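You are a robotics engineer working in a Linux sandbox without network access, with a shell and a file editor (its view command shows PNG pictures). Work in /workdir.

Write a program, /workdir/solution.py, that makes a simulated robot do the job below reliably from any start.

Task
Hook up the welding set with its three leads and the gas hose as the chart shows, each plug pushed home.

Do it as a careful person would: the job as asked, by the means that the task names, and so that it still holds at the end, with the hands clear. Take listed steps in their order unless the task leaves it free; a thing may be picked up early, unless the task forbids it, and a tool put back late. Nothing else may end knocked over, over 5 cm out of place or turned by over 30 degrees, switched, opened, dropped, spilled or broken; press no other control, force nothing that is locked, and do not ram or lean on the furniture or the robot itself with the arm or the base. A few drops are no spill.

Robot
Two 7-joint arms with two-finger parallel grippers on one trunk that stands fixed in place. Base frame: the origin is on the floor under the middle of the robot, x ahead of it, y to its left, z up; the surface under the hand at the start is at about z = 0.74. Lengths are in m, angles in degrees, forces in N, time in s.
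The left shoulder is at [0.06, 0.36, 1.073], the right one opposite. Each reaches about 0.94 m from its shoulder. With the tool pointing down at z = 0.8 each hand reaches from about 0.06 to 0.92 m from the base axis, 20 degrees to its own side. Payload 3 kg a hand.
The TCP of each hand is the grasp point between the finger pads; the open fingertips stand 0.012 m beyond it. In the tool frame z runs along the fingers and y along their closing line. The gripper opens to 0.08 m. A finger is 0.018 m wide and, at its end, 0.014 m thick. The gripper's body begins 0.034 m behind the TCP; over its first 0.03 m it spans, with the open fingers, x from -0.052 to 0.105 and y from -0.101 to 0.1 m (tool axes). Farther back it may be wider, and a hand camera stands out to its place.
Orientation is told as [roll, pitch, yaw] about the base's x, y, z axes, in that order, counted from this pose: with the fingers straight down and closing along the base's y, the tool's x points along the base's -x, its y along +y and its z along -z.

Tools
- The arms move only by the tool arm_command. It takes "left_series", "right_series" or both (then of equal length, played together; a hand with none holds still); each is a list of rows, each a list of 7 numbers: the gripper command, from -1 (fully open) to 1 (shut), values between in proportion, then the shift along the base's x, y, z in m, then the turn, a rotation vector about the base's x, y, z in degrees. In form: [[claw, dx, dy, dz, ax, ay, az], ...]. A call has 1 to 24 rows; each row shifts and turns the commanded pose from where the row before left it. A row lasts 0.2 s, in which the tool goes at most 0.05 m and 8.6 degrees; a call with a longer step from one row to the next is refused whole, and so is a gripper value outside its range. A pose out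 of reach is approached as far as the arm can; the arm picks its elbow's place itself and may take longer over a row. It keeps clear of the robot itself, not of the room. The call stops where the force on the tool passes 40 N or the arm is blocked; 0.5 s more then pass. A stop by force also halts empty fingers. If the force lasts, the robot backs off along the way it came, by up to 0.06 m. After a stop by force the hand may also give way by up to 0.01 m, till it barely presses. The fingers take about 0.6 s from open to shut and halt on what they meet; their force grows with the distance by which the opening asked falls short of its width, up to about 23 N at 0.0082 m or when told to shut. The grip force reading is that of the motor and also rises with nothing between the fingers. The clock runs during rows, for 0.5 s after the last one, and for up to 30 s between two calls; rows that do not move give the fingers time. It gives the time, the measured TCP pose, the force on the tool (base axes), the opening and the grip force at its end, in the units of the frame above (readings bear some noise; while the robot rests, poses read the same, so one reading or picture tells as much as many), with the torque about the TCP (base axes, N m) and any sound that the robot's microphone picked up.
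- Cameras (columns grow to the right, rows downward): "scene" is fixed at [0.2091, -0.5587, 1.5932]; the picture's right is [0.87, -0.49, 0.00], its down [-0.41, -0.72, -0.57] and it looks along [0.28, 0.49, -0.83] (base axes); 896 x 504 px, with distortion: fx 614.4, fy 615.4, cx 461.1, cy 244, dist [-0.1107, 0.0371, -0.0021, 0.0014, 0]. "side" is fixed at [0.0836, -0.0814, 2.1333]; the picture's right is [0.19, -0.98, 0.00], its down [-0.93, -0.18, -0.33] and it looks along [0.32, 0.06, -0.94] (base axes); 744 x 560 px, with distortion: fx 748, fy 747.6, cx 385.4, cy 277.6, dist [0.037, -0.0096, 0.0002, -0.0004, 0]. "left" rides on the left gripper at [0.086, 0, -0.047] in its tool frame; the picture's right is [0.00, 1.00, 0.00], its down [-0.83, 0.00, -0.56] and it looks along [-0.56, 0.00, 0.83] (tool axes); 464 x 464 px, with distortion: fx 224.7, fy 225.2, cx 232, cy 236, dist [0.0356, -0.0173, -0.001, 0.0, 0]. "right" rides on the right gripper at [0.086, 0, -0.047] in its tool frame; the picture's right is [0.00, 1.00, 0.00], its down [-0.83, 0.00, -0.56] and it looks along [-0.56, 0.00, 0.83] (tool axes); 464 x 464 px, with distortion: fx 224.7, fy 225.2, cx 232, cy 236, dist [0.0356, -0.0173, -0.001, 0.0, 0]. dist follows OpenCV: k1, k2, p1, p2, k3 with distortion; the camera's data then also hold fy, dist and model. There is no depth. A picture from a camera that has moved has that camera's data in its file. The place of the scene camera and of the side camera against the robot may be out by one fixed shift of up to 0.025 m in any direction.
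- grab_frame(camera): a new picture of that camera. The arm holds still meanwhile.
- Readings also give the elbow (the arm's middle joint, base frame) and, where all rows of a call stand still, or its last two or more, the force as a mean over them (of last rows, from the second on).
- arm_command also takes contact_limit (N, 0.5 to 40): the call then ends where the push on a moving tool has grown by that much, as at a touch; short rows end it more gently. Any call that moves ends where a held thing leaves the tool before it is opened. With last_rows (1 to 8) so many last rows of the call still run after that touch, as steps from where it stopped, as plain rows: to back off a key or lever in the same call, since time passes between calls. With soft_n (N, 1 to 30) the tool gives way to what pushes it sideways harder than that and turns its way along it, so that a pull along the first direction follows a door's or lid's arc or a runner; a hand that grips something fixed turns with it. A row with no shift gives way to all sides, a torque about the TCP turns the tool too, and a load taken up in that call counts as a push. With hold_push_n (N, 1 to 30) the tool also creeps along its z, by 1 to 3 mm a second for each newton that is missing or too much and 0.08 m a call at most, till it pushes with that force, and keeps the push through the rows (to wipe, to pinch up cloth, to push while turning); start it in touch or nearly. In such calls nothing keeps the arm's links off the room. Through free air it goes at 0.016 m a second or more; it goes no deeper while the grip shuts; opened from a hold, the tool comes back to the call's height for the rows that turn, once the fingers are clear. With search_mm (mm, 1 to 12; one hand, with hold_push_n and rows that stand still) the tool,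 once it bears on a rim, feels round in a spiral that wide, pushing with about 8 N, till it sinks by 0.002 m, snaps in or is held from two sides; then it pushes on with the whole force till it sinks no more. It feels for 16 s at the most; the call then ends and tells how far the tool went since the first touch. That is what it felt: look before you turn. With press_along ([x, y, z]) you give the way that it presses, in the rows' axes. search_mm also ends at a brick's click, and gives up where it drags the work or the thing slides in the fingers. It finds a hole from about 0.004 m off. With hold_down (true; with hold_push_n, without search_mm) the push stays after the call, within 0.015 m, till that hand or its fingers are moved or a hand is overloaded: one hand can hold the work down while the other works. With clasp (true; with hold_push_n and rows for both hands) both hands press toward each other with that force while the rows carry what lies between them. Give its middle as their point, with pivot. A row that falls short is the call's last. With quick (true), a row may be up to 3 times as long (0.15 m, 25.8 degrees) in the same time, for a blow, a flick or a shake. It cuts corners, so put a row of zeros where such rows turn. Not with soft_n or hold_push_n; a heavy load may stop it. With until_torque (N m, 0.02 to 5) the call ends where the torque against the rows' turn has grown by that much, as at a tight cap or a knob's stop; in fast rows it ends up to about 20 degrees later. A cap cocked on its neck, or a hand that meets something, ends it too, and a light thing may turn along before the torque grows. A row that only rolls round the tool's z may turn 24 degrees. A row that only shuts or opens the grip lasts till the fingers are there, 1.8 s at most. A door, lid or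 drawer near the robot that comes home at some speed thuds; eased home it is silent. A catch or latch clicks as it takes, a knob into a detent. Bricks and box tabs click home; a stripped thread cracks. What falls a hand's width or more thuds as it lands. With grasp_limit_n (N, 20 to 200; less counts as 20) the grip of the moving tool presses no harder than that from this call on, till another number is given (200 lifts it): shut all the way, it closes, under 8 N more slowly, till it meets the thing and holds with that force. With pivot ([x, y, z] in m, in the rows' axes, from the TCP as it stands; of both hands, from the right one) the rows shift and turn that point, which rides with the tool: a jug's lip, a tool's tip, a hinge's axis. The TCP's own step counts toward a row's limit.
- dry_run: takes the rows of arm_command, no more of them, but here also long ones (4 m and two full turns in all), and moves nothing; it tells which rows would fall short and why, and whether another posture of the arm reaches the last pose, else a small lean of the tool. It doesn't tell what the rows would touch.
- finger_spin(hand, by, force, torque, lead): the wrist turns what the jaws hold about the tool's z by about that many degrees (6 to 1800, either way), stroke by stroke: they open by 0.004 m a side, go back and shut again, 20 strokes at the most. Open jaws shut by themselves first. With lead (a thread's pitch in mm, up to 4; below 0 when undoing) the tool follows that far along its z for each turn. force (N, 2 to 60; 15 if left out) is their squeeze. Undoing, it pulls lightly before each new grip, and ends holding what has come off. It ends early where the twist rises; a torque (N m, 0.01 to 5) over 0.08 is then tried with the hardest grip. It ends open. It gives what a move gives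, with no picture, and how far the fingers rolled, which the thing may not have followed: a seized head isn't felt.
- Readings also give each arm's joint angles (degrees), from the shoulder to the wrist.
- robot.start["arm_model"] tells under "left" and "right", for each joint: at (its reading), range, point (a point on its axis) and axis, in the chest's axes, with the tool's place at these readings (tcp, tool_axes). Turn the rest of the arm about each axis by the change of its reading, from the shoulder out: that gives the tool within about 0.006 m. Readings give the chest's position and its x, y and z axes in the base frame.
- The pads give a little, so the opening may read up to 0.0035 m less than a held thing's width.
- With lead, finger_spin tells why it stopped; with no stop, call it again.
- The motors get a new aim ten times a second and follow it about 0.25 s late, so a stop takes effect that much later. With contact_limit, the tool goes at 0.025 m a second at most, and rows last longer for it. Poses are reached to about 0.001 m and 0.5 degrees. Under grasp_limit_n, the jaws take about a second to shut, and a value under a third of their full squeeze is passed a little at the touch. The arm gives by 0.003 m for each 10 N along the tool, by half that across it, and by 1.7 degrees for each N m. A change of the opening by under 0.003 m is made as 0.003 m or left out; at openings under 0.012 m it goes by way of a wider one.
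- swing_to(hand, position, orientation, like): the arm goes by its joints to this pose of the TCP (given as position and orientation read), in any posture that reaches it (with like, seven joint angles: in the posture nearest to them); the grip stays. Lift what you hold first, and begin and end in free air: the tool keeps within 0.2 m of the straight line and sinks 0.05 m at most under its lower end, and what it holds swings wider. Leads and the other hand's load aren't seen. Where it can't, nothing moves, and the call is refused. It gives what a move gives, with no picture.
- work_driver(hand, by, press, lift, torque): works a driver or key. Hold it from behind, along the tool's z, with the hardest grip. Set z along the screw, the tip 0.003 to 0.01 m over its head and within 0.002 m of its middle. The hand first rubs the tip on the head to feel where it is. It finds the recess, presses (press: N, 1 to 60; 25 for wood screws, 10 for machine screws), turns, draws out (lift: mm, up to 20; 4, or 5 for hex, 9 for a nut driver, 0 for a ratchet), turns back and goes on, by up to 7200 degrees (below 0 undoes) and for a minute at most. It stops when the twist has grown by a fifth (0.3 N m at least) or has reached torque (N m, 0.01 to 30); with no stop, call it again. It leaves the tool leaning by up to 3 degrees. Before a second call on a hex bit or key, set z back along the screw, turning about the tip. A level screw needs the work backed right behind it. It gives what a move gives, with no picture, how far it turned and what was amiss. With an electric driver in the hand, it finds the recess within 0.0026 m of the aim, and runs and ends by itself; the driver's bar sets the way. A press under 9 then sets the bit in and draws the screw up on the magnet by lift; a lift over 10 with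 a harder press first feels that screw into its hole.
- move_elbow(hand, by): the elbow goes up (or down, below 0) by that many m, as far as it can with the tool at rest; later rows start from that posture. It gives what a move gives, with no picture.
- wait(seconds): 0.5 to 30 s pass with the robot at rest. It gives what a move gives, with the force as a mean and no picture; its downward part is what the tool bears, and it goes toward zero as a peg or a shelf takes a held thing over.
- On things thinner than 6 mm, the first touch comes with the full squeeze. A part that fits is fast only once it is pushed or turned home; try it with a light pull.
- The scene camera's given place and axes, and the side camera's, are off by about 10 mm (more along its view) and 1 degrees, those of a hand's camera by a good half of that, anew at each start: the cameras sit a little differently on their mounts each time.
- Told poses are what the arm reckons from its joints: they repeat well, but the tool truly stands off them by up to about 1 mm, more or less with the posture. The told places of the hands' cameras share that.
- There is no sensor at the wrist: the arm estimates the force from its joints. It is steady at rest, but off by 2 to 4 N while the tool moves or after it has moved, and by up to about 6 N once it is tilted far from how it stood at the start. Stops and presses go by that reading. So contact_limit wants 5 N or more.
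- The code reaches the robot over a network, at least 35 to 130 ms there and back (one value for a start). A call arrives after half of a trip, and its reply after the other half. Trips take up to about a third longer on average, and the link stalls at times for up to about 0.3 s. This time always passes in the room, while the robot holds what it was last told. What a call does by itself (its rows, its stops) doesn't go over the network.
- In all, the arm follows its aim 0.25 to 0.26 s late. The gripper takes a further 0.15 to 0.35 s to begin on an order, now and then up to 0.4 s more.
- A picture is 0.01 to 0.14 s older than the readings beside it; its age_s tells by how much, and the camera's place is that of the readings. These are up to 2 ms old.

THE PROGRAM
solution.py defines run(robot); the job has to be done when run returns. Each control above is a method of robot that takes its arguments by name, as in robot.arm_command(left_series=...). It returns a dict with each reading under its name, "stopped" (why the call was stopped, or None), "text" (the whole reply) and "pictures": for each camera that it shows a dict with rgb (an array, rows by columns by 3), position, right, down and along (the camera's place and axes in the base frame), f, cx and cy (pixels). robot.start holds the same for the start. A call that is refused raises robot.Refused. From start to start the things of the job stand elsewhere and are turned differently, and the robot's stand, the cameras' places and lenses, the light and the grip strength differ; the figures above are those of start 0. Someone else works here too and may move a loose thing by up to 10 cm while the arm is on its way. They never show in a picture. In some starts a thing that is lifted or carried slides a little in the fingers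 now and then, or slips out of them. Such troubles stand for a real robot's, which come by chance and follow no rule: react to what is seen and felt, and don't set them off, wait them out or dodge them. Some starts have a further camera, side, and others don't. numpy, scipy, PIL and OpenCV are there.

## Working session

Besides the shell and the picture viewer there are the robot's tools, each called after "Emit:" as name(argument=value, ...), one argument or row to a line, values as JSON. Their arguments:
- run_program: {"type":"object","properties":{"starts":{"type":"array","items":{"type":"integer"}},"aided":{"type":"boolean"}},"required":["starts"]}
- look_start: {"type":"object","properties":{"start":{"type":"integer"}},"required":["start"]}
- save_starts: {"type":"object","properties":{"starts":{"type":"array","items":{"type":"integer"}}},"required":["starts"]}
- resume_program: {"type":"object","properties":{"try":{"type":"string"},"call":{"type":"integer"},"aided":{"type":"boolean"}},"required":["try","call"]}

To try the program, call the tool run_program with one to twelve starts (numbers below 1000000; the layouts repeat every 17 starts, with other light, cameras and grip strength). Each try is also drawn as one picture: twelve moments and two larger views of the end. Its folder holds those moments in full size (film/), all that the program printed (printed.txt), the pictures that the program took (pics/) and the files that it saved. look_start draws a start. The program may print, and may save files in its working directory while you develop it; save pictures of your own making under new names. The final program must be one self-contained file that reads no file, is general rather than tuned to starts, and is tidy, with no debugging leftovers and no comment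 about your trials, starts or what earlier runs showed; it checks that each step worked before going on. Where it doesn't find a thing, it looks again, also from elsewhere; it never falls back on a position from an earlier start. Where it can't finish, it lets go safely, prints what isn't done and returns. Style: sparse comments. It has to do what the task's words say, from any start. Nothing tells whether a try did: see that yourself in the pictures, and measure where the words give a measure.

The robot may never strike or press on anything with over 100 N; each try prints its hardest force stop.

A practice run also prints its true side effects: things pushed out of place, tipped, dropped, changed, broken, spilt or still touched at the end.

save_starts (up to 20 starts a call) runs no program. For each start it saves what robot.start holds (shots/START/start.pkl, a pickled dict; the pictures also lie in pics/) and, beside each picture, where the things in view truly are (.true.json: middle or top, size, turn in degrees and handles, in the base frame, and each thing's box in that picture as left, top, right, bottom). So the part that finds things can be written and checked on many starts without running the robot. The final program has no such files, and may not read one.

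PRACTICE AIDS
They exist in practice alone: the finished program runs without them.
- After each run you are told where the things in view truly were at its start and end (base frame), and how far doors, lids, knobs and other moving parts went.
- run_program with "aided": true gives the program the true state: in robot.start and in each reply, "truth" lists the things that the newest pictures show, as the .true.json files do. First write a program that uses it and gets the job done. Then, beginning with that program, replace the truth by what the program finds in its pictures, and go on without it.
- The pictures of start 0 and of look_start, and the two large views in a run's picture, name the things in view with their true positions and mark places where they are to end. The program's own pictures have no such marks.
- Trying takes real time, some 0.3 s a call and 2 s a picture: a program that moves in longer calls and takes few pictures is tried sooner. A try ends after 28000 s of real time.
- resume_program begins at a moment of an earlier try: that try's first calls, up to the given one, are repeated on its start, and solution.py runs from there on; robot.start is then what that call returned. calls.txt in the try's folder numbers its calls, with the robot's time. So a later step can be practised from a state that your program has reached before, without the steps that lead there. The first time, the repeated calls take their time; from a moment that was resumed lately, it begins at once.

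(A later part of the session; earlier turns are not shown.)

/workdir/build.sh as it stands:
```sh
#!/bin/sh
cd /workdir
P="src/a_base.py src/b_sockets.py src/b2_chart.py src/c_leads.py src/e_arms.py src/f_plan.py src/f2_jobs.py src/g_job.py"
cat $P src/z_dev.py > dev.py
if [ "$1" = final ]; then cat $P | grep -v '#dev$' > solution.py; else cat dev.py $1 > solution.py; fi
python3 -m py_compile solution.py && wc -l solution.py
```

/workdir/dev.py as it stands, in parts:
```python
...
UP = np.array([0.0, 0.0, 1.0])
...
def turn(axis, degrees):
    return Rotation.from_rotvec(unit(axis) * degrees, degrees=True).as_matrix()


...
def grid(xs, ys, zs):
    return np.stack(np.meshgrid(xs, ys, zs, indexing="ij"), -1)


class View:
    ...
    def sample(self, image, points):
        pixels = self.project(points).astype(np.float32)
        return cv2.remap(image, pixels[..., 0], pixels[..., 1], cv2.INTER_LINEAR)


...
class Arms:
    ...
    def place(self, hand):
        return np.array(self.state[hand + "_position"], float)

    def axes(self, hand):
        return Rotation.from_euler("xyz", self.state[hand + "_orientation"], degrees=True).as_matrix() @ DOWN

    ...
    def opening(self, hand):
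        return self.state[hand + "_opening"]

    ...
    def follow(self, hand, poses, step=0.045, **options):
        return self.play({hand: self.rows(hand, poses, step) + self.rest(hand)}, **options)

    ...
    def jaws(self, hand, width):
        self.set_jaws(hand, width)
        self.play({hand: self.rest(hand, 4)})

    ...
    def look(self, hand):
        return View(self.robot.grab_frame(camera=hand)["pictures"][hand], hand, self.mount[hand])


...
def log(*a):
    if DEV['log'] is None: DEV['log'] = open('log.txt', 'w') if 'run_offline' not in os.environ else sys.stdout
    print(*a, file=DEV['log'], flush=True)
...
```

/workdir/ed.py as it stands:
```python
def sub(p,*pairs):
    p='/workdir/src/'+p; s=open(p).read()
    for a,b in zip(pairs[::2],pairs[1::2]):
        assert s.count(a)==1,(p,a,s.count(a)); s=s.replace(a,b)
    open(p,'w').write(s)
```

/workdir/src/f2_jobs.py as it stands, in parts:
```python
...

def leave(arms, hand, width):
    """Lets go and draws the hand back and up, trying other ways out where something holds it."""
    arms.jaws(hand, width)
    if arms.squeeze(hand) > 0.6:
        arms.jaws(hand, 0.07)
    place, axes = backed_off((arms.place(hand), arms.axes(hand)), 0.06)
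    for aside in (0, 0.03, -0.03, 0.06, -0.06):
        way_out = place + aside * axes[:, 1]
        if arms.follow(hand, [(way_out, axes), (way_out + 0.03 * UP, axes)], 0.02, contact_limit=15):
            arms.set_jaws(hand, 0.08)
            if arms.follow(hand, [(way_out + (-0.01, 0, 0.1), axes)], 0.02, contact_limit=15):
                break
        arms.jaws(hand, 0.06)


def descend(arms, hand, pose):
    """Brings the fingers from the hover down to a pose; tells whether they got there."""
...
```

```bash
cd /workdir && python3 - <<'EOF'
from ed import sub
sub('f2_jobs.py', '''def leave(arms, hand, width):
''', '''def snagged(arms, hand):
    """The side, along the tool's y, of a finger that has a coloured lead hanging on its pad, or 0."""
    view = arms.look(hand)
    for side in (1, -1):
        pad = grid([0.009], side * (arms.opening(hand) / 2 + np.linspace(0.003, 0.009, 7)), np.linspace(-0.018, 0.002, 21))[0]
        tints = view.sample(view.rgb, arms.place(hand) + pad @ arms.axes(hand).T).astype(float)
        if np.mean(np.ptp(tints, axis=-1) > 0.45 * (tints.max(-1) + 15)) > 0.05:
            log('  SNAG', side)  #dev
            return side
    return 0


def shed(arms, hand, place, axes):
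    """Lowers a lead that hangs on a finger to this pose and draws the finger out from under it."""
    for lean in (0, 25, 50):
        side = snagged(arms, hand)
        if not side:
            return
        low, leaning = place + 0.0006 * lean * UP, axes @ turn((1, 0, 0), -side * lean)
        out = low + 0.03 * side * axes[:, 1]
        arms.follow(hand, [(low, axes), (low, leaning), (out, leaning)], 0.02, contact_limit=15)
        arms.follow(hand, [(out + 0.06 * UP, leaning), (out + (-0.01, 0, 0.1), axes)], 0.02, contact_limit=15)


def leave(arms, hand, width):
''', '''                break
        arms.jaws(hand, 0.06)
''', '''                break
        arms.jaws(hand, 0.06)
    shed(arms, hand, place, axes)
''')
EOF
./build.sh; grep -n -B12 "44 N" runs/027_start12/log.txt | cut -c1-230; echo; grep -n -B14 -A3 "thud" runs/029_start19/log.txt | cut -c1-230
```

```text
1234 solution.py
215-   opt black [0.4548 0.1632 0.7732] y-27 p-13.9 q0.81->0 cost 4.17 tilt 28 b28 twist 0 w 0.040 rise 0.034
216-   opt black [0.417  0.0923 0.7503] y-20 p0.0 q0.79->1 cost 5.43 tilt 28 b33 twist 0 w 0.040 rise 0.034
217-   dry left []
218-   dry left []
219-JOB left TUG yellow [0.4831 0.0115 0.7498] y-19 p0.0 q0.69->4 cost 0.94 tilt 0 at [0.326 0.087 0.754] by [-0.026 -0.015  0.003] to yellow [0.4735 0.0548 0.7498] y1 p0.0 q0.00
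220-     t474.4 l [0.3275 0.0873 0.8197] [-0.1, 0.0, -51.3] F [-0.1, -0.1, -0.3] o 0.0215 0.0  
221-     t476.8 l [0.3258 0.0868 0.7789] [-0.1, 0.0, -51.2] F [-0.6, -0.7, 0.1] o 0.0215 0.2  
222-     t478.6 l [0.3258 0.0871 0.7543] [-0.1, -0.1, -51.7] F [0.8, -0.8, -0.4] o 0.0215 0.0  
223-     t480.2 l [0.3259 0.087  0.7544] [0.4, 0.1, -51.8] F [1.1, -0.3, 0.0] o 0.005 41.5  
224-     t483.6 l [0.3055 0.075  0.7579] [-0.1, -0.2, -32.9] F [5.4, 2.5, 0.2] o 0.005 41.9 stopped in row 14 (left hand): the force on the tool changed by as much as was asked; the comma 
225-     t485.7 l [0.3056 0.0747 0.7579] [-0.1, -0.2, -32.9] F [0.5, 0.3, -0.5] o 0.022 0.4  
226-     t490.0 l [0.3049 0.0748 0.8472] [-0.1, -0.2, -33.0] F [2.7, 1.2, -2.1] o 0.0222 1.5  
227:     t491.3 l [0.3032 0.0779 0.8964] [-0.5, -1.5, -34.0] F [-1.3, -0.1, -0.3] o 0.034 0.0 stopped in row 4 (left hand): the force on the tool passed its limit at 44 N (the readings are  

310-     t670.6 r [0.5064 0.0706 0.7968] [-0.4, -28.0, 0.1] F [0.4, -0.5, 0.6] o 0.0342 1.6  
311-     t673.0 r [0.5065 0.0696 0.7963] [-0.3, -27.9, 0.0] F [0.7, -2.7, -0.5] o 0.0197 26.0  
312-     t674.3 r [0.5134 0.0703 0.7964] [-0.3, -27.9, 0.0] F [0.9, -2.4, -0.1] o 0.0197 26.3  
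313-     t675.7 r [0.5162 0.0701 0.7965] [-0.3, -27.9, 0.0] F [1.6, -2.2, 0.3] o 0.0197 25.7  
314-     t677.0 r [0.5177 0.0703 0.7962] [-0.3, -27.9, 0.0] F [0.9, -2.7, 0.7] o 0.0197 25.6  
315-     t678.4 r [0.5202 0.07   0.7968] [-0.3, -27.9, 0.0] F [1.0, -2.4, 0.6] o 0.0197 26.2  
316-     t679.7 r [0.5226 0.0698 0.7965] [-0.3, -27.9, 0.0] F [0.6, -1.8, -0.1] o 0.0197 25.8  
317-     t681.2 r [0.5251 0.0703 0.7965] [-0.3, -27.9, 0.0] F [1.1, -1.8, -0.8] o 0.0197 26.3  
318-     t682.5 r [0.5274 0.0701 0.7968] [-0.3, -27.9, 0.0] F [0.4, -2.6, -0.5] o 0.0197 25.6  
319-     t683.9 r [0.5298 0.0699 0.7964] [-0.3, -27.9, 0.0] F [0.5, -1.5, -1.0] o 0.0197 26.4  
320-     t685.2 r [0.5323 0.0698 0.7962] [-0.3, -27.9, 0.0] F [1.3, -2.2, -1.3] o 0.0197 25.8  
321-     t686.2 r [0.5323 0.0698 0.7962] [-0.3, -27.9, 0.0] F [1.5, -2.4, -1.2] o 0.0197 26.2  
322-     t687.9 r [0.5314 0.0696 0.7969] [0.3, -27.8, -0.2] F [0.9, -3.4, -1.4] o 0.034 0.8  
323-     t692.3 r [0.5041 0.0697 0.8794] [0.3, -27.9, -0.2] F [1.1, -1.3, -1.0] o 0.0342 1.0  
324:     t695.9 r [0.4921 0.0695 0.9505] [-0.2, -28.0, 0.1] F [0.5, -1.6, 0.6] o 0.0798 0.1  ['heard: thud']
325-RESULT 2 False
326-SCAN 9 t 717.4 plugged [0, 5, 6, 7]
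327-   loose black [0.563  0.1344 0.7862] y-6 p17.0 q0.85
```

Emit:
run_program(
  starts=[71,88,118,135,70,73,76,80],
)

```text
start 71: the program ran to its end; ended at 905 s after 496 calls; force stops 0; side effects: none; picture: runs/036_start71/film.png
truly, at the start (base frame, m): black lead middle [0.461, 0.273, 0.746]; black plug middle [0.565, 0.339, 0.75], turned -83.0 degrees; black plug middle [0.578, 0.236, 0.75], turned -83.0 degrees; red lead middle [0.432, 0.065, 0.746]; red plug middle [0.535, 0.131, 0.75], turned -82.0 degrees; red plug middle [0.548, 0.028, 0.75], turned -82.0 degrees; yellow lead middle [0.405, -0.092, 0.745]; yellow plug middle [0.506, -0.024, 0.75], turned -82.0 degrees; yellow plug middle [0.521, -0.128, 0.75], turned -81.0 degrees; blue hose middle [0.451, -0.181, 0.747]; blue plug middle [0.572, -0.179, 0.748], turned -114.0 degrees; blue plug middle [0.538, -0.267, 0.748], turned -110.0 degrees
truly, at the end (base frame, m): black lead middle [0.501, 0.244, 0.777]; black plug middle [0.61, 0.305, 0.79], turned -90.0 degrees; black plug middle [0.611, 0.183, 0.79], turned -90.0 degrees; red lead middle [0.515, 0.0, 0.779]; red plug middle [0.61, 0.119, 0.79], turned -88.0 degrees; red plug middle [0.611, -0.119, 0.79], turned -92.0 degrees; yellow lead middle [0.501, -0.009, 0.776]; yellow plug middle [0.608, 0.056, 0.79], turned -88.0 degrees; yellow plug middle [0.609, -0.058, 0.79], turned -88.0 degrees; blue hose middle [0.501, -0.242, 0.778]; blue plug middle [0.612, -0.183, 0.79], turned -91.0 degrees; blue plug middle [0.611, -0.305, 0.79], turned -90.0 degrees; job card middle [0.16, 0.72, 0.96], turned 0.0 degrees; square tube leg middle [0.395, -0.715, 0.795], turned -90.0 degrees; long apron middle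 [0.57, -0.508, 0.769], turned 0.0 degrees; long rib middle [0.57, -0.474, 0.769], turned 0.0 degrees
All plugs are home.

start 88: the program ran to its end; ended at 1191 s after 645 calls; force stops 0; side effects: none; picture: runs/036_start88/film.png
truly, at the start (base frame, m): black lead middle [0.461, 0.273, 0.746]; black plug middle [0.565, 0.339, 0.75], turned -83.0 degrees; black plug middle [0.578, 0.236, 0.75], turned -83.0 degrees; red lead middle [0.432, 0.065, 0.746]; red plug middle [0.535, 0.132, 0.75], turned -82.0 degrees; red plug middle [0.548, 0.029, 0.75], turned -82.0 degrees; yellow lead middle [0.405, -0.092, 0.745]; yellow plug middle [0.506, -0.024, 0.75], turned -82.0 degrees; yellow plug middle [0.521, -0.128, 0.75], turned -81.0 degrees; blue hose middle [0.451, -0.181, 0.747]; blue plug middle [0.572, -0.179, 0.748], turned -114.0 degrees; blue plug middle [0.538, -0.267, 0.748], turned -110.0 degrees
truly, at the end (base frame, m): black lead middle [0.501, 0.245, 0.777]; black plug middle [0.611, 0.305, 0.789], turned -90.0 degrees; black plug middle [0.61, 0.184, 0.79], turned -91.0 degrees; red lead middle [0.516, -0.001, 0.773]; red plug middle [0.611, 0.119, 0.79], turned -88.0 degrees; red plug middle [0.61, -0.119, 0.79], turned -92.0 degrees; yellow lead middle [0.504, -0.015, 0.776]; yellow plug middle [0.609, 0.057, 0.79], turned -89.0 degrees; yellow plug middle [0.609, -0.058, 0.79], turned -86.0 degrees; blue hose middle [0.533, -0.175, 0.791]; blue plug middle [0.591, -0.157, 0.799], turned -155.0 degrees; blue plug middle [0.611, -0.304, 0.79], turned -92.0 degrees; job card middle [0.16, 0.72, 0.96], turned 0.0 degrees; square tube leg middle [0.395, -0.715, 0.795], turned -90.0 degrees; long apron middle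 [0.57, -0.508, 0.769], turned 0.0 degrees; long rib middle [0.57, -0.474, 0.769], turned 0.0 degrees
Not done, from the left: socket 7 (blue)

start 118: the program ran to its end; ended at 891 s after 530 calls; force stops 0; side effects: none; picture: runs/036_start118/film.png
truly, at the start (base frame, m): black lead middle [0.516, 0.191, 0.746]; black plug middle [0.624, 0.25, 0.75], turned -87.0 degrees; black plug middle [0.63, 0.146, 0.75], turned -87.0 degrees; red lead middle [0.535, 0.02, 0.746]; red plug middle [0.647, 0.07, 0.75], turned -91.0 degrees; red plug middle [0.645, -0.034, 0.75], turned -91.0 degrees; yellow lead middle [0.509, -0.172, 0.746]; yellow plug middle [0.616, -0.114, 0.75], turned -88.0 degrees; yellow plug middle [0.62, -0.221, 0.751], turned -87.0 degrees; blue hose middle [0.51, -0.271, 0.747]; blue plug middle [0.634, -0.279, 0.748], turned -118.0 degrees; blue plug middle [0.583, -0.37, 0.748], turned -118.0 degrees; long rib middle [0.62, -0.524, 0.769], turned 0.0 degrees
truly, at the end (base frame, m): black lead middle [0.551, 0.194, 0.776]; black plug middle [0.66, 0.255, 0.789], turned -90.0 degrees; black plug middle [0.659, 0.133, 0.789], turned -91.0 degrees; red lead middle [0.565, -0.051, 0.777]; red plug middle [0.661, 0.069, 0.79], turned -88.0 degrees; red plug middle [0.661, -0.169, 0.79], turned -92.0 degrees; yellow lead middle [0.564, -0.086, 0.775]; yellow plug middle [0.658, 0.006, 0.789], turned -89.0 degrees; yellow plug middle [0.659, -0.108, 0.79], turned -88.0 degrees; blue hose middle [0.569, -0.24, 0.783]; blue plug middle [0.655, -0.207, 0.751], turned -139.0 degrees; blue plug middle [0.661, -0.354, 0.79], turned -91.0 degrees; long rib middle [0.62, -0.524, 0.769], turned 0.0 degrees; square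 tube leg middle [0.445, -0.765, 0.795], turned -90.0 degrees; long apron middle [0.62, -0.558, 0.769], turned 0.0 degrees; long rib middle [0.62, -0.592, 0.769], turned 0.0 degrees
Not done, from the left: socket 7 (blue)

start 135: the program ran to its end; ended at 785 s after 452 calls; force stops 1, the hardest at 78 N; side effects: none; picture: runs/036_start135/film.png
truly, at the start (base frame, m): black lead middle [0.516, 0.191, 0.746]; black plug middle [0.624, 0.25, 0.75], turned -87.0 degrees; black plug middle [0.63, 0.146, 0.75], turned -87.0 degrees; red lead middle [0.535, 0.02, 0.746]; red plug middle [0.647, 0.07, 0.75], turned -91.0 degrees; red plug middle [0.645, -0.034, 0.75], turned -91.0 degrees; yellow lead middle [0.509, -0.172, 0.746]; yellow plug middle [0.616, -0.114, 0.75], turned -88.0 degrees; yellow plug middle [0.62, -0.221, 0.751], turned -87.0 degrees; blue hose middle [0.51, -0.271, 0.747]; blue plug middle [0.634, -0.279, 0.748], turned -118.0 degrees; blue plug middle [0.583, -0.37, 0.748], turned -118.0 degrees; long rib middle [0.62, -0.524, 0.769], turned 0.0 degrees; long apron middle [0.62, -0.558, 0.769], turned 0.0 degrees
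truly, at the end (base frame, m): black lead middle [0.551, 0.192, 0.777]; black plug middle [0.66, 0.255, 0.789], turned -89.0 degrees; black plug middle [0.661, 0.132, 0.79], turned -88.0 degrees; red lead middle [0.564, -0.052, 0.778]; red plug middle [0.66, 0.069, 0.79], turned -87.0 degrees; red plug middle [0.661, -0.169, 0.79], turned -92.0 degrees; yellow lead middle [0.557, -0.074, 0.775]; yellow plug middle [0.659, 0.006, 0.79], turned -88.0 degrees; yellow plug middle [0.659, -0.108, 0.79], turned -87.0 degrees; blue hose middle [0.551, -0.298, 0.784]; blue plug middle [0.662, -0.233, 0.79], turned -91.0 degrees; blue plug middle [0.661, -0.355, 0.79], turned -90.0 degrees; long rib middle [0.62, -0.524, 0.769], turned 0.0 degrees; square tube leg middle [0.445, -0.765, 0.795], turned -90.0 degrees; long apron middle [0.62, -0.558, 0.769], turned 0.0 degrees; long rib middle [0.62, -0.592, 0.769], turned 0.0 degrees
All plugs are home.

start 70: the program ran to its end; ended at 963 s after 519 calls; force stops 0; side effects: none; picture: runs/036_start70/film.png
truly, at the start (base frame, m): black lead middle [0.306, 0.087, 0.746]; black plug middle [0.413, 0.147, 0.75], turned -86.0 degrees; black plug middle [0.42, 0.043, 0.75], turned -86.0 degrees; red lead middle [0.421, 0.092, 0.765]; red plug middle [0.532, 0.14, 0.75], turned -93.0 degrees; red plug middle [0.526, 0.036, 0.75], turned -93.0 degrees; yellow lead middle [0.385, -0.081, 0.745]; yellow plug middle [0.506, -0.096, 0.75], turned -123.0 degrees; yellow plug middle [0.45, -0.184, 0.75], turned -123.0 degrees; blue hose middle [0.392, -0.29, 0.745]; blue plug middle [0.508, -0.247, 0.748], turned -94.0 degrees; blue plug middle [0.5, -0.35, 0.748], turned -94.0 degrees
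truly, at the end (base frame, m): black lead middle [0.451, 0.193, 0.778]; black plug middle [0.561, 0.255, 0.79], turned -90.0 degrees; black plug middle [0.561, 0.133, 0.79], turned -89.0 degrees; red lead middle [0.464, -0.051, 0.791]; red plug middle [0.561, 0.069, 0.79], turned -88.0 degrees; red plug middle [0.561, -0.169, 0.79], turned -92.0 degrees; yellow lead middle [0.45, -0.047, 0.791]; yellow plug middle [0.559, 0.008, 0.79], turned -91.0 degrees; yellow plug middle [0.559, -0.106, 0.79], turned -92.0 degrees; blue hose middle [0.451, -0.293, 0.777]; blue plug middle [0.562, -0.233, 0.79], turned -91.0 degrees; blue plug middle [0.562, -0.355, 0.79], turned -90.0 degrees; job card middle [0.11, 0.67, 0.96], turned 0.0 degrees; long rib middle [0.52, -0.524, 0.769], turned 0.0 degrees; long apron middle [0.52, -0.558, 0.769], turned 0.0 degrees; long rib middle [0.52, -0.592, 0.769], turned 0.0 degrees
All plugs are home.

start 73: the program ran to its end; ended at 815 s after 444 calls; force stops 0; side effects: none; picture: runs/036_start73/film.png
truly, at the start (base frame, m): black lead middle [0.437, 0.328, 0.746]; black plug middle [0.526, 0.412, 0.75], turned -72.0 degrees; black plug middle [0.559, 0.313, 0.75], turned -72.0 degrees; red lead middle [0.449, 0.166, 0.748]; red plug middle [0.544, 0.242, 0.75], turned -77.0 degrees; red plug middle [0.569, 0.142, 0.751], turned -77.0 degrees; yellow lead middle [0.471, 0.094, 0.745]; yellow plug middle [0.592, 0.085, 0.75], turned -119.0 degrees; yellow plug middle [0.54, -0.005, 0.75], turned -120.0 degrees; blue hose middle [0.427, -0.14, 0.745]; blue plug middle [0.544, -0.102, 0.748], turned -96.0 degrees; blue plug middle [0.532, -0.205, 0.748], turned -96.0 degrees
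truly, at the end (base frame, m): black lead middle [0.551, 0.342, 0.777]; black plug middle [0.66, 0.405, 0.79], turned -89.0 degrees; black plug middle [0.66, 0.283, 0.789], turned -90.0 degrees; red lead middle [0.564, 0.1, 0.779]; red plug middle [0.66, 0.219, 0.79], turned -88.0 degrees; red plug middle [0.661, -0.019, 0.79], turned -92.0 degrees; yellow lead middle [0.551, 0.103, 0.777]; yellow plug middle [0.658, 0.158, 0.79], turned -91.0 degrees; yellow plug middle [0.659, 0.044, 0.79], turned -91.0 degrees; blue hose middle [0.551, -0.143, 0.777]; blue plug middle [0.662, -0.082, 0.79], turned -91.0 degrees; blue plug middle [0.661, -0.205, 0.79], turned -90.0 degrees; square tube leg middle [0.445, -0.615, 0.795], turned -90.0 degrees; square tube leg middle [0.445, -0.705, 0.795], turned -90.0 degrees; long apron middle [0.62, -0.476, 0.769], turned 0.0 degrees; long rib middle [0.62, -0.442, 0.769], turned 0.0 degrees
All plugs are home.

start 76: the program ran to its end; ended at 921 s after 475 calls; force stops 1, the hardest at 70 N; side effects: none; picture: runs/036_start76/film.png
truly, at the start (base frame, m): black lead middle [0.4, 0.185, 0.746]; black plug middle [0.522, 0.195, 0.75], turned -111.0 degrees; black plug middle [0.485, 0.098, 0.75], turned -111.0 degrees; red lead middle [0.477, 0.047, 0.756]; red plug middle [0.572, 0.117, 0.751], turned -79.0 degrees; red plug middle [0.595, 0.015, 0.753], turned -77.0 degrees; yellow lead middle [0.464, -0.129, 0.745]; yellow plug middle [0.556, -0.053, 0.75], turned -74.0 degrees; yellow plug middle [0.585, -0.153, 0.75], turned -74.0 degrees; blue hose middle [0.41, -0.27, 0.745]; blue plug middle [0.499, -0.186, 0.748], turned -72.0 degrees; blue plug middle [0.532, -0.284, 0.748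], turned -71.0 degrees
truly, at the end (base frame, m): black lead middle [0.551, 0.243, 0.779]; black plug middle [0.66, 0.305, 0.789], turned -90.0 degrees; black plug middle [0.66, 0.183, 0.79], turned -90.0 degrees; red lead middle [0.565, 0.002, 0.791]; red plug middle [0.661, 0.119, 0.79], turned -88.0 degrees; red plug middle [0.66, -0.119, 0.79], turned -92.0 degrees; yellow lead middle [0.549, 0.001, 0.791]; yellow plug middle [0.658, 0.057, 0.791], turned -86.0 degrees; yellow plug middle [0.659, -0.057, 0.789], turned -90.0 degrees; blue hose middle [0.551, -0.244, 0.776]; blue plug middle [0.662, -0.183, 0.789], turned -90.0 degrees; blue plug middle [0.661, -0.305, 0.79], turned -90.0 degrees; job card middle [0.21, 0.72, 0.96], turned 0.0 degrees; square tube leg middle [0.445, -0.715, 0.795], turned -90.0 degrees; long apron middle [0.62, -0.508, 0.769], turned 0.0 degrees; long rib middle [0.62, -0.474, 0.769], turned 0.0 degrees
All plugs are home.

start 80: the program ran to its end; ended at 879 s after 446 calls; force stops 0; side effects: none; picture: runs/036_start80/film.png
truly, at the start (base frame, m): black lead middle [0.29, 0.237, 0.749]; black plug middle [0.403, 0.282, 0.751], turned -94.0 degrees; black plug middle [0.399, 0.186, 0.75], turned -91.0 degrees; red lead middle [0.375, 0.271, 0.746]; red plug middle [0.467, 0.351, 0.75], turned -74.0 degrees; red plug middle [0.496, 0.251, 0.75], turned -74.0 degrees; yellow lead middle [0.332, 0.118, 0.745]; yellow plug middle [0.453, 0.135, 0.75], turned -107.0 degrees; yellow plug middle [0.421, 0.036, 0.75], turned -107.0 degrees; blue hose middle [0.345, -0.253, 0.745]; blue plug middle [0.418, -0.154, 0.748], turned -61.0 degrees; blue plug middle [0.468, -0.245, 0.748], turned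 -61.0 degrees
truly, at the end (base frame, m): black lead middle [0.401, 0.344, 0.778]; black plug middle [0.511, 0.405, 0.789], turned -90.0 degrees; black plug middle [0.51, 0.283, 0.79], turned -90.0 degrees; red lead middle [0.414, 0.1, 0.78]; red plug middle [0.511, 0.219, 0.79], turned -88.0 degrees; red plug middle [0.51, -0.019, 0.79], turned -92.0 degrees; yellow lead middle [0.402, 0.092, 0.772]; yellow plug middle [0.509, 0.156, 0.789], turned -89.0 degrees; yellow plug middle [0.508, 0.044, 0.79], turned -91.0 degrees; blue hose middle [0.401, -0.143, 0.777]; blue plug middle [0.511, -0.083, 0.79], turned -90.0 degrees; blue plug middle [0.511, -0.205, 0.79], turned -90.0 degrees; square tube leg middle [0.295, -0.615, 0.795], turned -90.0 degrees; long apron middle [0.47, -0.476, 0.769], turned 0.0 degrees; long rib middle [0.47, -0.442, 0.769], turned 0.0 degrees; long apron middle [0.47, -0.408, 0.769], turned 0.0 degrees
All plugs are home.
```

```bash
cd /workdir; for s in 135 76; do echo == $s; grep -n -B14 -A4 "passed its limit" runs/036_start$s/log.txt | cut -c1-220; done; grep -c SNAG runs/036*/log.txt
```

```text
== 135
304-JOB right blue [ 0.5814 -0.1892  0.7492] y26 p0.0 q0.86->6 cost -0.60 tilt 28 b28 twist 0 w 0.037 rise 0.003
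305-     t724.4 r [ 0.5292 -0.2153  0.8148] [0.0, -28.1, 26.4] F [-0.7, 0.0, 0.0] o 0.0365 0.0  
306-  close 0.80
307-     t726.8 r [ 0.5449 -0.2072  0.7795] [0.0, -28.1, 26.4] F [-1.0, -0.2, 0.3] o 0.0365 0.1  
308-     t728.8 r [ 0.5564 -0.2014  0.7572] [0.1, -28.1, 26.4] F [-0.8, -0.6, 0.4] o 0.0365 0.1  
309-     t730.7 r [ 0.5564 -0.2014  0.7572] [0.1, -28.1, 26.4] F [-0.8, -0.4, 0.4] o 0.0158 26.8  
310-     t736.3 r [ 0.6263 -0.2311  0.7986] [0.1, -27.9, 0.2] F [-0.2, -0.3, -0.6] o 0.0158 26.3  
311-     t737.2 r [ 0.6295 -0.2305  0.7969] [0.1, -27.9, -0.3] F [-0.6, -0.2, -1.0] o 0.0158 27.1  
312-     t744.3 r [ 0.6435 -0.2327  0.7981] [-0.1, -27.1, 0.5] F [-1.2, 1.0, -0.6] o 0.0158 27.0 stopped in row 3 (right hand): it sank and bears again, or is held from two sides; the commande ['the right tool went since
313-  found blue right [-4.2 -2.   0.5]
314-     t745.6 r [ 0.6436 -0.2326  0.7983] [-0.2, -26.9, 0.4] F [-9.0, 0.8, 1.0] o 0.0158 27.0  
315-     t747.0 r [ 0.6444 -0.2326  0.7983] [-0.2, -26.8, 0.4] F [-12.5, 0.6, 1.3] o 0.0158 26.8  
316-     t748.4 r [ 0.6452 -0.2325  0.7984] [-0.2, -26.7, 0.4] F [-16.7, 0.1, 2.1] o 0.0158 26.7  
317-     t749.7 r [ 0.6469 -0.2322  0.7984] [-0.2, -26.7, 0.4] F [-19.3, 1.2, 3.2] o 0.0158 26.9  
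318:     t751.5 r [ 0.6506 -0.2317  0.7996] [-1.3, -28.8, 0.4] F [-5.7, -1.0, -7.7] o 0.0163 27.2 stopped in row 4 (right hand): the force on the tool passed its limit at 78 N (the readings are ['heard: snap']
319-     t753.7 r [ 0.6506 -0.2318  0.7998] [-1.2, -28.8, 0.5] F [-0.6, 0.0, 1.4] o 0.0307 0.1  
320-     t758.0 r [ 0.6216 -0.2313  0.8814] [-1.2, -28.0, 0.5] F [-0.1, 0.4, -0.2] o 0.0307 0.1  
321-RESULT 6 True
322-     t763.2 r [ 0.5593 -0.2901  0.9876] [-0.9, -23.1, 0.7] F [-0.2, 0.2, 1.2] o 0.0799 0.1  ['right hand out of reach, approached as far as the arm can: row 3 (row 3: joint 5, 6 at its end (1 is at the shoulder); sho
== 76
172-JOB left black [0.5235 0.0882 0.7502] y-67 p0.0 q0.87->1 cost -0.60 tilt 28 b28 twist 0 w 0.040 rise 0.003
173-     t386.2 l [0.5007 0.1414 0.8143] [-0.1, -27.9, -67.1] F [-0.3, -0.1, 2.3] o 0.04 0.0  
174-  close 0.73
175-     t388.8 l [0.5084 0.1246 0.7799] [-0.1, -27.9, -67.1] F [-0.6, -0.1, 0.3] o 0.04 0.1  
176-     t390.8 l [0.5128 0.1147 0.7569] [0.1, -28.1, -67.0] F [-0.6, -1.1, 0.6] o 0.04 0.0  
177-     t392.6 l [0.5129 0.1147 0.757 ] [0.1, -28.1, -67.0] F [-0.4, -1.1, 0.8] o 0.0201 28.3  
178-     t400.5 l [0.6251 0.1842 0.7977] [-0.2, -28.1, 0.0] F [-1.4, -2.4, -0.8] o 0.0201 27.9  
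179-     t402.3 l [0.6283 0.1828 0.7967] [0.1, -27.7, 0.3] F [-0.8, -2.2, -0.3] o 0.0201 27.7  
180-     t411.9 l [0.6408 0.1843 0.7969] [1.8, -27.3, -1.8] F [-2.0, -2.8, -0.5] o 0.0198 27.7 stopped in row 3 (left hand): it sank and bears again, or is held from two sides; the commanded ['the left tool went since th
181-  found black left [-5.1  0.8 -0.6]
182-     t413.3 l [0.6409 0.1842 0.7969] [1.8, -27.1, -1.7] F [-9.1, -0.8, 0.9] o 0.0198 28.1  
183-     t414.7 l [0.6409 0.1841 0.797 ] [1.8, -27.0, -1.6] F [-16.0, -0.9, 1.6] o 0.0198 28.0  
184-     t416.1 l [0.6428 0.1836 0.7973] [2.1, -27.5, -1.8] F [-13.1, 3.4, -1.2] o 0.0198 28.2  
185-     t417.5 l [0.6451 0.1831 0.7983] [2.3, -27.9, -2.0] F [-10.1, 0.2, -2.6] o 0.0198 27.7  ['heard: snap']
186:     t418.2 l [0.6458 0.183  0.7986] [2.3, -28.1, -1.9] F [-3.2, -1.6, -0.9] o 0.0198 27.9 stopped in row 1 (left hand): the force on the tool passed its limit at 70 N (the readings are  
187-     t420.0 l [0.6458 0.183  0.7986] [2.3, -28.1, -1.9] F [-1.4, -1.7, -0.3] o 0.0338 0.1  
188-     t424.4 l [0.6175 0.1815 0.8811] [2.4, -28.1, -1.9] F [-0.3, -1.3, 0.7] o 0.0338 0.0  
189-RESULT 1 True
190-     t429.5 l [0.5668 0.2376 0.9786] [1.7, -23.7, -1.5] F [-1.4, -0.8, -0.4] o 0.0797 0.0  ['left hand out of reach, approached as far as the arm can: row 2 (row 2: joint 5, 6 at its end (1 is at the shoulder); short
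runs/036_start118/log.txt:0
runs/036_start135/log.txt:0
runs/036_start70/log.txt:0
runs/036_start71/log.txt:0
runs/036_start73/log.txt:0
runs/036_start76/log.txt:0
runs/036_start80/log.txt:0
runs/036_start88/log.txt:0
```

```bash
cd /workdir && for s in 88 118 71 135; do echo == $s; grep -E "^(JOB|RESULT|SCAN|  SNAG)" runs/036_start$s/log.txt | awk '/^SCAN/{printf "\n%s %s ",$1,$2; next} {printf "%s | ", substr($0,1,170)}' | sed 's/JOB //; s/RESULT //' | cut -c1-215; done
```

```text
== 88

SCAN 0 right red [0.5627 0.0305 0.7504] y7 p0.0 q0.95->5 cost -0.60 tilt 28 b28 twist 0 w 0.040 rise 0.003 | 5 True | 
SCAN 1 left red [0.5432 0.0818 0.7504] y44 p0.0 q0.95->2 cost -0.58 tilt 28 b28 twist 0 w 0.040 rise 0.003 | 2 True | 
SCAN 2 left black [0.5916 0.2377 0.7504] y7 p0.0 q0.90->1 cost -0.21 tilt 28 b28 twist 0 w 0.040 rise 0.003 | 1 False | 
SCAN 3 left black [0.5785 0.3405 0.7504] y8 p0.0 q0.94->0 cost -0.03 tilt 28 b28 twist 0 w 0.040 rise 0.003 | 0 True | 
SCAN 4 right black [0.6108 0.2205 0.7504] y3 p0.0 q0.91->1 cost -0.06 tilt 28 b28 twist 0 w 0.040 rise 0.003 | 1 True | 
SCAN 5 right TUG yellow [ 0.5374 -0.1247  0.7499] y8 p0.0 q0.87->4 cost 2.52 tilt 20 at [ 0.473 -0.135  0.76 ] by [-0.074  0.042  0.003] to yellow [ 0.4638 -0.0822  0.7499]  | 4 False | 
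SCAN 6 right blue [ 0.4943 -0.2384  0.7489] y-24 p0.0 q0.92->7 cost -0.23 tilt 28 b28 twist 0 w 0.037 rise 0.003 | 7 True | 
SCAN 7 right TUG yellow [ 0.4616 -0.0421  0.7499] y42 p0.0 q0.88->3 cost 1.25 tilt 20 at [ 0.414 -0.086  0.759] by [-0.027  0.048  0.003] to yellow [ 0.4498 -0.0244  0.7499] | 3 False | 
SCAN 8 right yellow [ 0.4207 -0.0148  0.7499] y56 p0.0 q0.85->3 cost -0.24 tilt 28 b28 twist 0 w 0.039 rise 0.003 | 3 True | 
SCAN 9 right blue [ 0.6094 -0.1385  0.7489] y16 p0.0 q0.95->6 cost 1.67 tilt 28 b37 twist 0 w 0.037 rise 0.003 | 6 False | 
SCAN 10 right yellow [ 0.5389 -0.1267  0.7579] y36 p2.4 q0.86->4 cost 0.43 tilt 28 b28 twist 0 w 0.039 rise 0.034 | 4 False | 
SCAN 11 left yellow [ 0.5712 -0.1643  0.7499] y-10 p0.0 q0.81->4 cost -0.12 tilt 28 b28 twist 0 w 0.039 rise 0.034 | 4 False | 
SCAN 12 right SEAT 4 tilt 23 cost -0.85 | 4 True | 
SCAN 13 
SCAN 14 
SCAN 15 
SCAN 16 
SCAN 17 
SCAN 18 
SCAN 19 
== 118

SCAN 0 right red [ 0.6584 -0.034   0.7502] y-1 p0.0 q0.95->5 cost -0.57 tilt 28 b28 twist 0 w 0.040 rise 0.003 | 5 False | 
SCAN 1 left SEAT 5 tilt 28 cost -1.00 | 5 False | 
SCAN 2 left red [0.6179 0.0086 0.7502] y32 p0.0 q0.95->2 cost -0.60 tilt 28 b28 twist 0 w 0.040 rise 0.003 | 2 True | 
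SCAN 3 left black [0.638  0.2497 0.7502] y3 p0.0 q0.91->0 cost -0.11 tilt 28 b28 twist 0 w 0.040 rise 0.003 | 0 True | 
SCAN 4 left black [0.6441 0.14   0.7502] y-7 p0.0 q0.96->1 cost -0.57 tilt 28 b28 twist 0 w 0.040 rise 0.003 | 1 True | 
SCAN 5 right SEAT 5 tilt 23 cost 0.15 | 5 True | 
SCAN 6 right yellow [ 0.6353 -0.2211  0.7497] y2 p0.0 q0.77->4 cost 0.43 tilt 28 b28 twist 0 w 0.027 rise 0.034 | 4 True | 
SCAN 7 right yellow [ 0.6266 -0.0618  0.7497] y8 p0.0 q0.81->3 cost -0.40 tilt 28 b28 twist 0 w 0.039 rise 0.003 | 3 True | 
SCAN 8 right blue [ 0.5406 -0.2885  0.7487] y-58 p0.0 q0.93->7 cost -0.23 tilt 28 b28 twist 0 w 0.037 rise 0.003 | 7 True | 
SCAN 9 
SCAN 10 
SCAN 11 
SCAN 12 
SCAN 13 
SCAN 14 
SCAN 15 
== 71

SCAN 0 right red [0.5624 0.03   0.7513] y7 p0.0 q0.94->5 cost -0.60 tilt 28 b28 twist 0 w 0.040 rise 0.003 | 5 True | 
SCAN 1 left red [0.5392 0.0769 0.7513] y44 p0.0 q0.95->2 cost -0.58 tilt 28 b28 twist 0 w 0.040 rise 0.003 | 2 True | 
SCAN 2 left black [0.5919 0.2383 0.7513] y7 p0.0 q0.92->1 cost -0.21 tilt 28 b28 twist 0 w 0.040 rise 0.003 | 1 True | 
SCAN 3 left black [0.5777 0.3462 0.7513] y24 p0.0 q0.94->0 cost -0.56 tilt 28 b28 twist 0 w 0.040 rise 0.003 | 0 True | 
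SCAN 4 right TUG yellow [ 0.5364 -0.1263  0.7508] y8 p0.0 q0.84->4 cost 2.29 tilt 20 at [ 0.473 -0.136  0.761] by [-0.048  0.027  0.003] to yellow [ 0.4887 -0.0988  0.7508]  | 4 False | 
SCAN 5 right yellow [ 0.489  -0.1017  0.7508] y9 p0.0 q0.85->4 cost 1.30 tilt 28 b37 twist -10 w 0.045 rise 0.034 | 4 True | 
SCAN 6 right blue [ 0.5101 -0.25    0.7498] y-34 p0.0 q0.75->7 cost -0.21 tilt 28 b28 twist 0 w 0.037 rise 0.003 | 7 True | 
SCAN 7 right blue [ 0.6089 -0.1592  0.7498] y-11 p0.0 q0.82->6 cost 1.33 tilt 28 b37 twist 0 w 0.025 rise 0.003 | 6 False | 
SCAN 8 right TUG yellow [0.4954 0.0276 0.7508] y63 p0.0 q0.87->3 cost 1.29 tilt 20 at [ 0.441 -0.085  0.757] by [0.    0.055 0.003] to yellow [0.5442 0.0402 0.7508] y33 p0.0 | 3 False | 
SCAN 9 left yellow [0.5388 0.0457 0.7508] y39 p0.0 q0.86->3 cost 0.63 tilt 28 b28 twist 0 w 0.039 rise 0.003 | 3 True | 
SCAN 10 right TUG blue [ 0.5088 -0.0197  0.7498] y64 p-14.2 q0.83->6 cost 4.46 tilt 0 at [ 0.462 -0.112  0.777] by [-0.043 -0.074  0.003] to blue [ 0.506  -0.1288  0.7498] y3 | 6 False | 
SCAN 11 left blue [ 0.4784 -0.1017  0.7498] y63 p0.0 q0.93->6 cost -0.11 tilt 28 b28 twist 0 w 0.037 rise 0.003 | 6 True | 
SCAN 12 
== 135

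SCAN 0 right red [ 0.6604 -0.0326  0.7507] y-0 p0.0 q0.84->5 cost -0.57 tilt 28 b28 twist 0 w 0.040 rise 0.003 | 5 True | 
SCAN 1 left red [0.6195 0.011  0.7507] y33 p0.0 q0.89->2 cost -0.60 tilt 28 b28 twist 0 w 0.040 rise 0.003 | 2 True | 
SCAN 2 left black [0.6413 0.2496 0.7507] y3 p0.0 q0.89->0 cost -0.10 tilt 28 b28 twist 0 w 0.040 rise 0.003 | 0 True | 
SCAN 3 left black [0.647  0.1401 0.7507] y-7 p0.0 q0.79->1 cost -0.59 tilt 28 b28 twist 0 w 0.040 rise 0.003 | 1 False | 
SCAN 4 right SEAT 1 tilt 28 cost -1.00 | 1 True | 
SCAN 5 right yellow [ 0.6386 -0.219   0.7502] y1 p0.0 q0.73->4 cost 0.27 tilt 28 b28 twist 0 w 0.039 rise 0.034 | 4 True | 
SCAN 6 right blue [ 0.5782 -0.3485  0.7492] y-49 p0.0 q0.84->7 cost -0.11 tilt 28 b28 twist 0 w 0.037 rise 0.003 | 7 True | 
SCAN 7 right yellow [ 0.6032 -0.0546  0.7502] y41 p0.0 q0.81->3 cost -0.34 tilt 28 b28 twist 0 w 0.039 rise 0.003 | 3 True | 
SCAN 8 right TUG blue [ 0.6648 -0.2341  0.7492] y-51 p0.0 q0.81->6 cost 4.71 tilt 20 at [ 0.53  -0.186  0.791] by [ 0.042 -0.074  0.003] to blue [ 0.7134 -0.234   0.7492] y- | 6 False | 
SCAN 9 right TUG blue [ 0.5539 -0.1052  0.7492] y52 p-13.0 q0.83->6 cost 4.16 tilt 0 at [ 0.516 -0.153  0.77 ] by [ 0.    -0.085  0.003] to blue [ 0.5729 -0.2154  0.7492] y2 | 6 False | 
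SCAN 10 right blue [ 0.5814 -0.1892  0.7492] y26 p0.0 q0.86->6 cost -0.60 tilt 28 b28 twist 0 w 0.037 rise 0.003 | 6 True | 
SCAN 11 
```

```bash
cd /workdir && cat hs.py; python3 hs.py 036_start118 6 7 8 9; grep -A8 "^SCAN 9 " runs/036_start118/log.txt | cut -c1-200;  grep -A8 "^SCAN 13 " runs/036_start88/log.txt | cut -c1-200
```

```text
import cv2,numpy as np,sys
run=sys.argv[1]; L=[]
for k in map(int,sys.argv[2:]):
    im=cv2.imread('runs/%s/hull%02d.png'%(run,k))[:250,60:700].copy(); cv2.putText(im,str(k),(5,240),0,.8,(0,0,0),2); cv2.rectangle(im,(0,0),(639,249),(128,128,128),1)
    L.append(cv2.resize(im,None,fx=.8,fy=.8,interpolation=cv2.INTER_AREA))
while len(L)%3: L.append(np.zeros_like(L[0]))
cv2.imwrite('v/a.png',np.vstack([np.hstack(L[i:i+3]) for i in range(0,len(L),3)]))
SCAN 9 t 781.0 plugged [0, 1, 2, 3, 4, 5, 7]
   loose blue [ 0.6615 -0.2169  0.7487] y-52 p-8.2 q0.85
SCAN 10 t 798.7 plugged [0, 1, 2, 3, 4, 5, 7]
   loose blue [ 0.6611 -0.2166  0.7487] y-51 p-8.1 q0.92
SCAN 11 t 817.3 plugged [0, 1, 2, 3, 4, 5, 7]
   loose blue [ 0.6617 -0.2173  0.7487] y-51 p-10.2 q0.89
SCAN 12 t 836.2 plugged [0, 1, 2, 3, 4, 5, 7]
   loose blue [ 0.6616 -0.2171  0.7487] y-51 p-7.7 q0.85
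SCAN 13 t 854.0 plugged [0, 1, 2, 3, 4, 5, 7]
SCAN 13 t 1068.7 plugged [0, 1, 2, 3, 4, 5, 7]
   loose blue [ 0.5965 -0.1682  0.7992] y-65 p0.3 q0.88
SCAN 14 t 1089.5 plugged [0, 1, 2, 3, 4, 5, 7]
   loose blue [ 0.5971 -0.1673  0.799 ] y-64 p-0.8 q0.90
SCAN 15 t 1109.8 plugged [0, 1, 2, 3, 4, 5, 7]
   loose blue [ 0.596  -0.1675  0.8013] y-65 p2.6 q0.90
SCAN 16 t 1132.9 plugged [0, 1, 2, 3, 4, 5, 7]
   loose blue [ 0.5967 -0.1681  0.7992] y-65 p0.4 q0.90
SCAN 17 t 1153.2 plugged [0, 1, 2, 3, 4, 5, 7]
```

View /workdir/v/a.png

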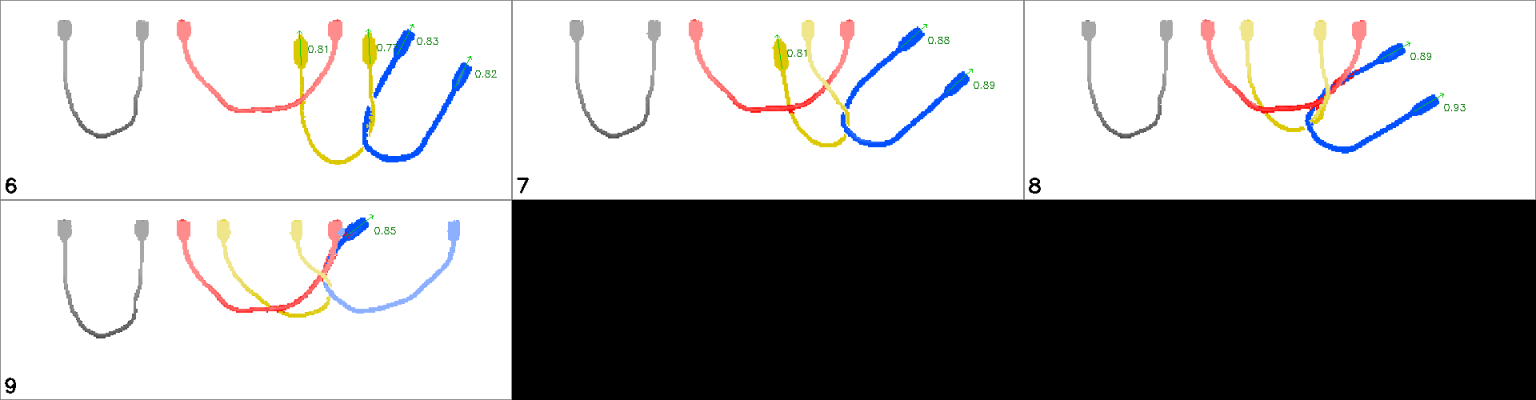

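```bash
cd /workdir && for r in 028_start16 029_start33 030_start50 031_start67 031_start84 031_start101 029_start20 030_start37 031_start54; do printf "%s: " $r; grep -E "^(JOB|RESULT)" runs/$r/log.txt | sed -E 's/^JOB (left|right) (TUG [a-z]+|SEAT|[a-z]+).*/\2/; s/RESULT ([0-9]) True/\1+,/; s/RESULT ([0-9]) False/\1-,/' | tr '\n' ' '; echo; done; python3 hs.py 036_start88 5 6 7 8 9 10 11 12 13
```

```text
028_start16: red 5+, red 2+, black 0+, black 1+, yellow 3+, blue 7+, TUG yellow 4-, yellow 4-, yellow 4-, yellow 4-, yellow 4-, TUG yellow 4-, TUG blue 6-, blue 6+, TUG yellow 4-, yellow 4+, 
029_start33: red 5+, red 2+, black 0+, black 1-, black 1+, yellow 3+, blue 7+, TUG yellow 4-, yellow 4-, yellow 4-, yellow 4-, yellow 4-, blue 6-, yellow 4-, blue 6-, yellow 4-, TUG blue 6-, yellow 4-, TUG yellow 4-, blue 6-, blue 6+, TUG yellow 4-, TUG yellow 4-, yellow 4+, 
030_start50: red 5+, red 2+, black 0+, black 1+, yellow 3+, blue 7+, TUG yellow 4-, yellow 4-, yellow 4-, blue 6-, TUG yellow 4-, blue 6-, TUG yellow 4-, yellow 4-, TUG blue 6-, TUG blue 6-, blue 6+, TUG yellow 4-, yellow 4+, 
031_start67: red 5+, red 2+, black 0+, black 1+, yellow 3+, blue 7+, yellow 4-, TUG yellow 4-, yellow 4-, yellow 4-, blue 6-, TUG yellow 4-, blue 6-, TUG yellow 4-, blue 6-, yellow 4-, TUG blue 6-, blue 6+, TUG yellow 4-, 
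031_start84: red 5+, red 2+, black 0+, black 1+, yellow 3+, blue 7+, TUG yellow 4-, yellow 4-, yellow 4-, blue 6+, TUG yellow 4-, TUG yellow 4-, yellow 4+, 
031_start101: red 5+, red 2+, black 0+, black 1+, yellow 3+, blue 7+, yellow 4-, yellow 4-, TUG yellow 4-, blue 6+, TUG yellow 4-, yellow 4+, 
029_start20: red 5+, red 2+, black 1+, black 0+, blue 7+, blue 6+, TUG yellow 3-, TUG yellow 3-, TUG yellow 4-, yellow 4-, yellow 4-, yellow 4+, yellow 3+, 
030_start37: red 5+, red 2+, black 1+, black 0+, blue 7+, blue 6+, TUG yellow 3-, yellow 3+, yellow 4-, yellow 4+, 
031_start54: red 5+, red 2+, black 1+, black 0+, blue 7+, blue 6+, TUG yellow 3-, yellow 3+, yellow 4-, TUG yellow 4-, TUG yellow 4-, yellow 4-, TUG yellow 4-, TUG yellow 4-, yellow 4+, 
```

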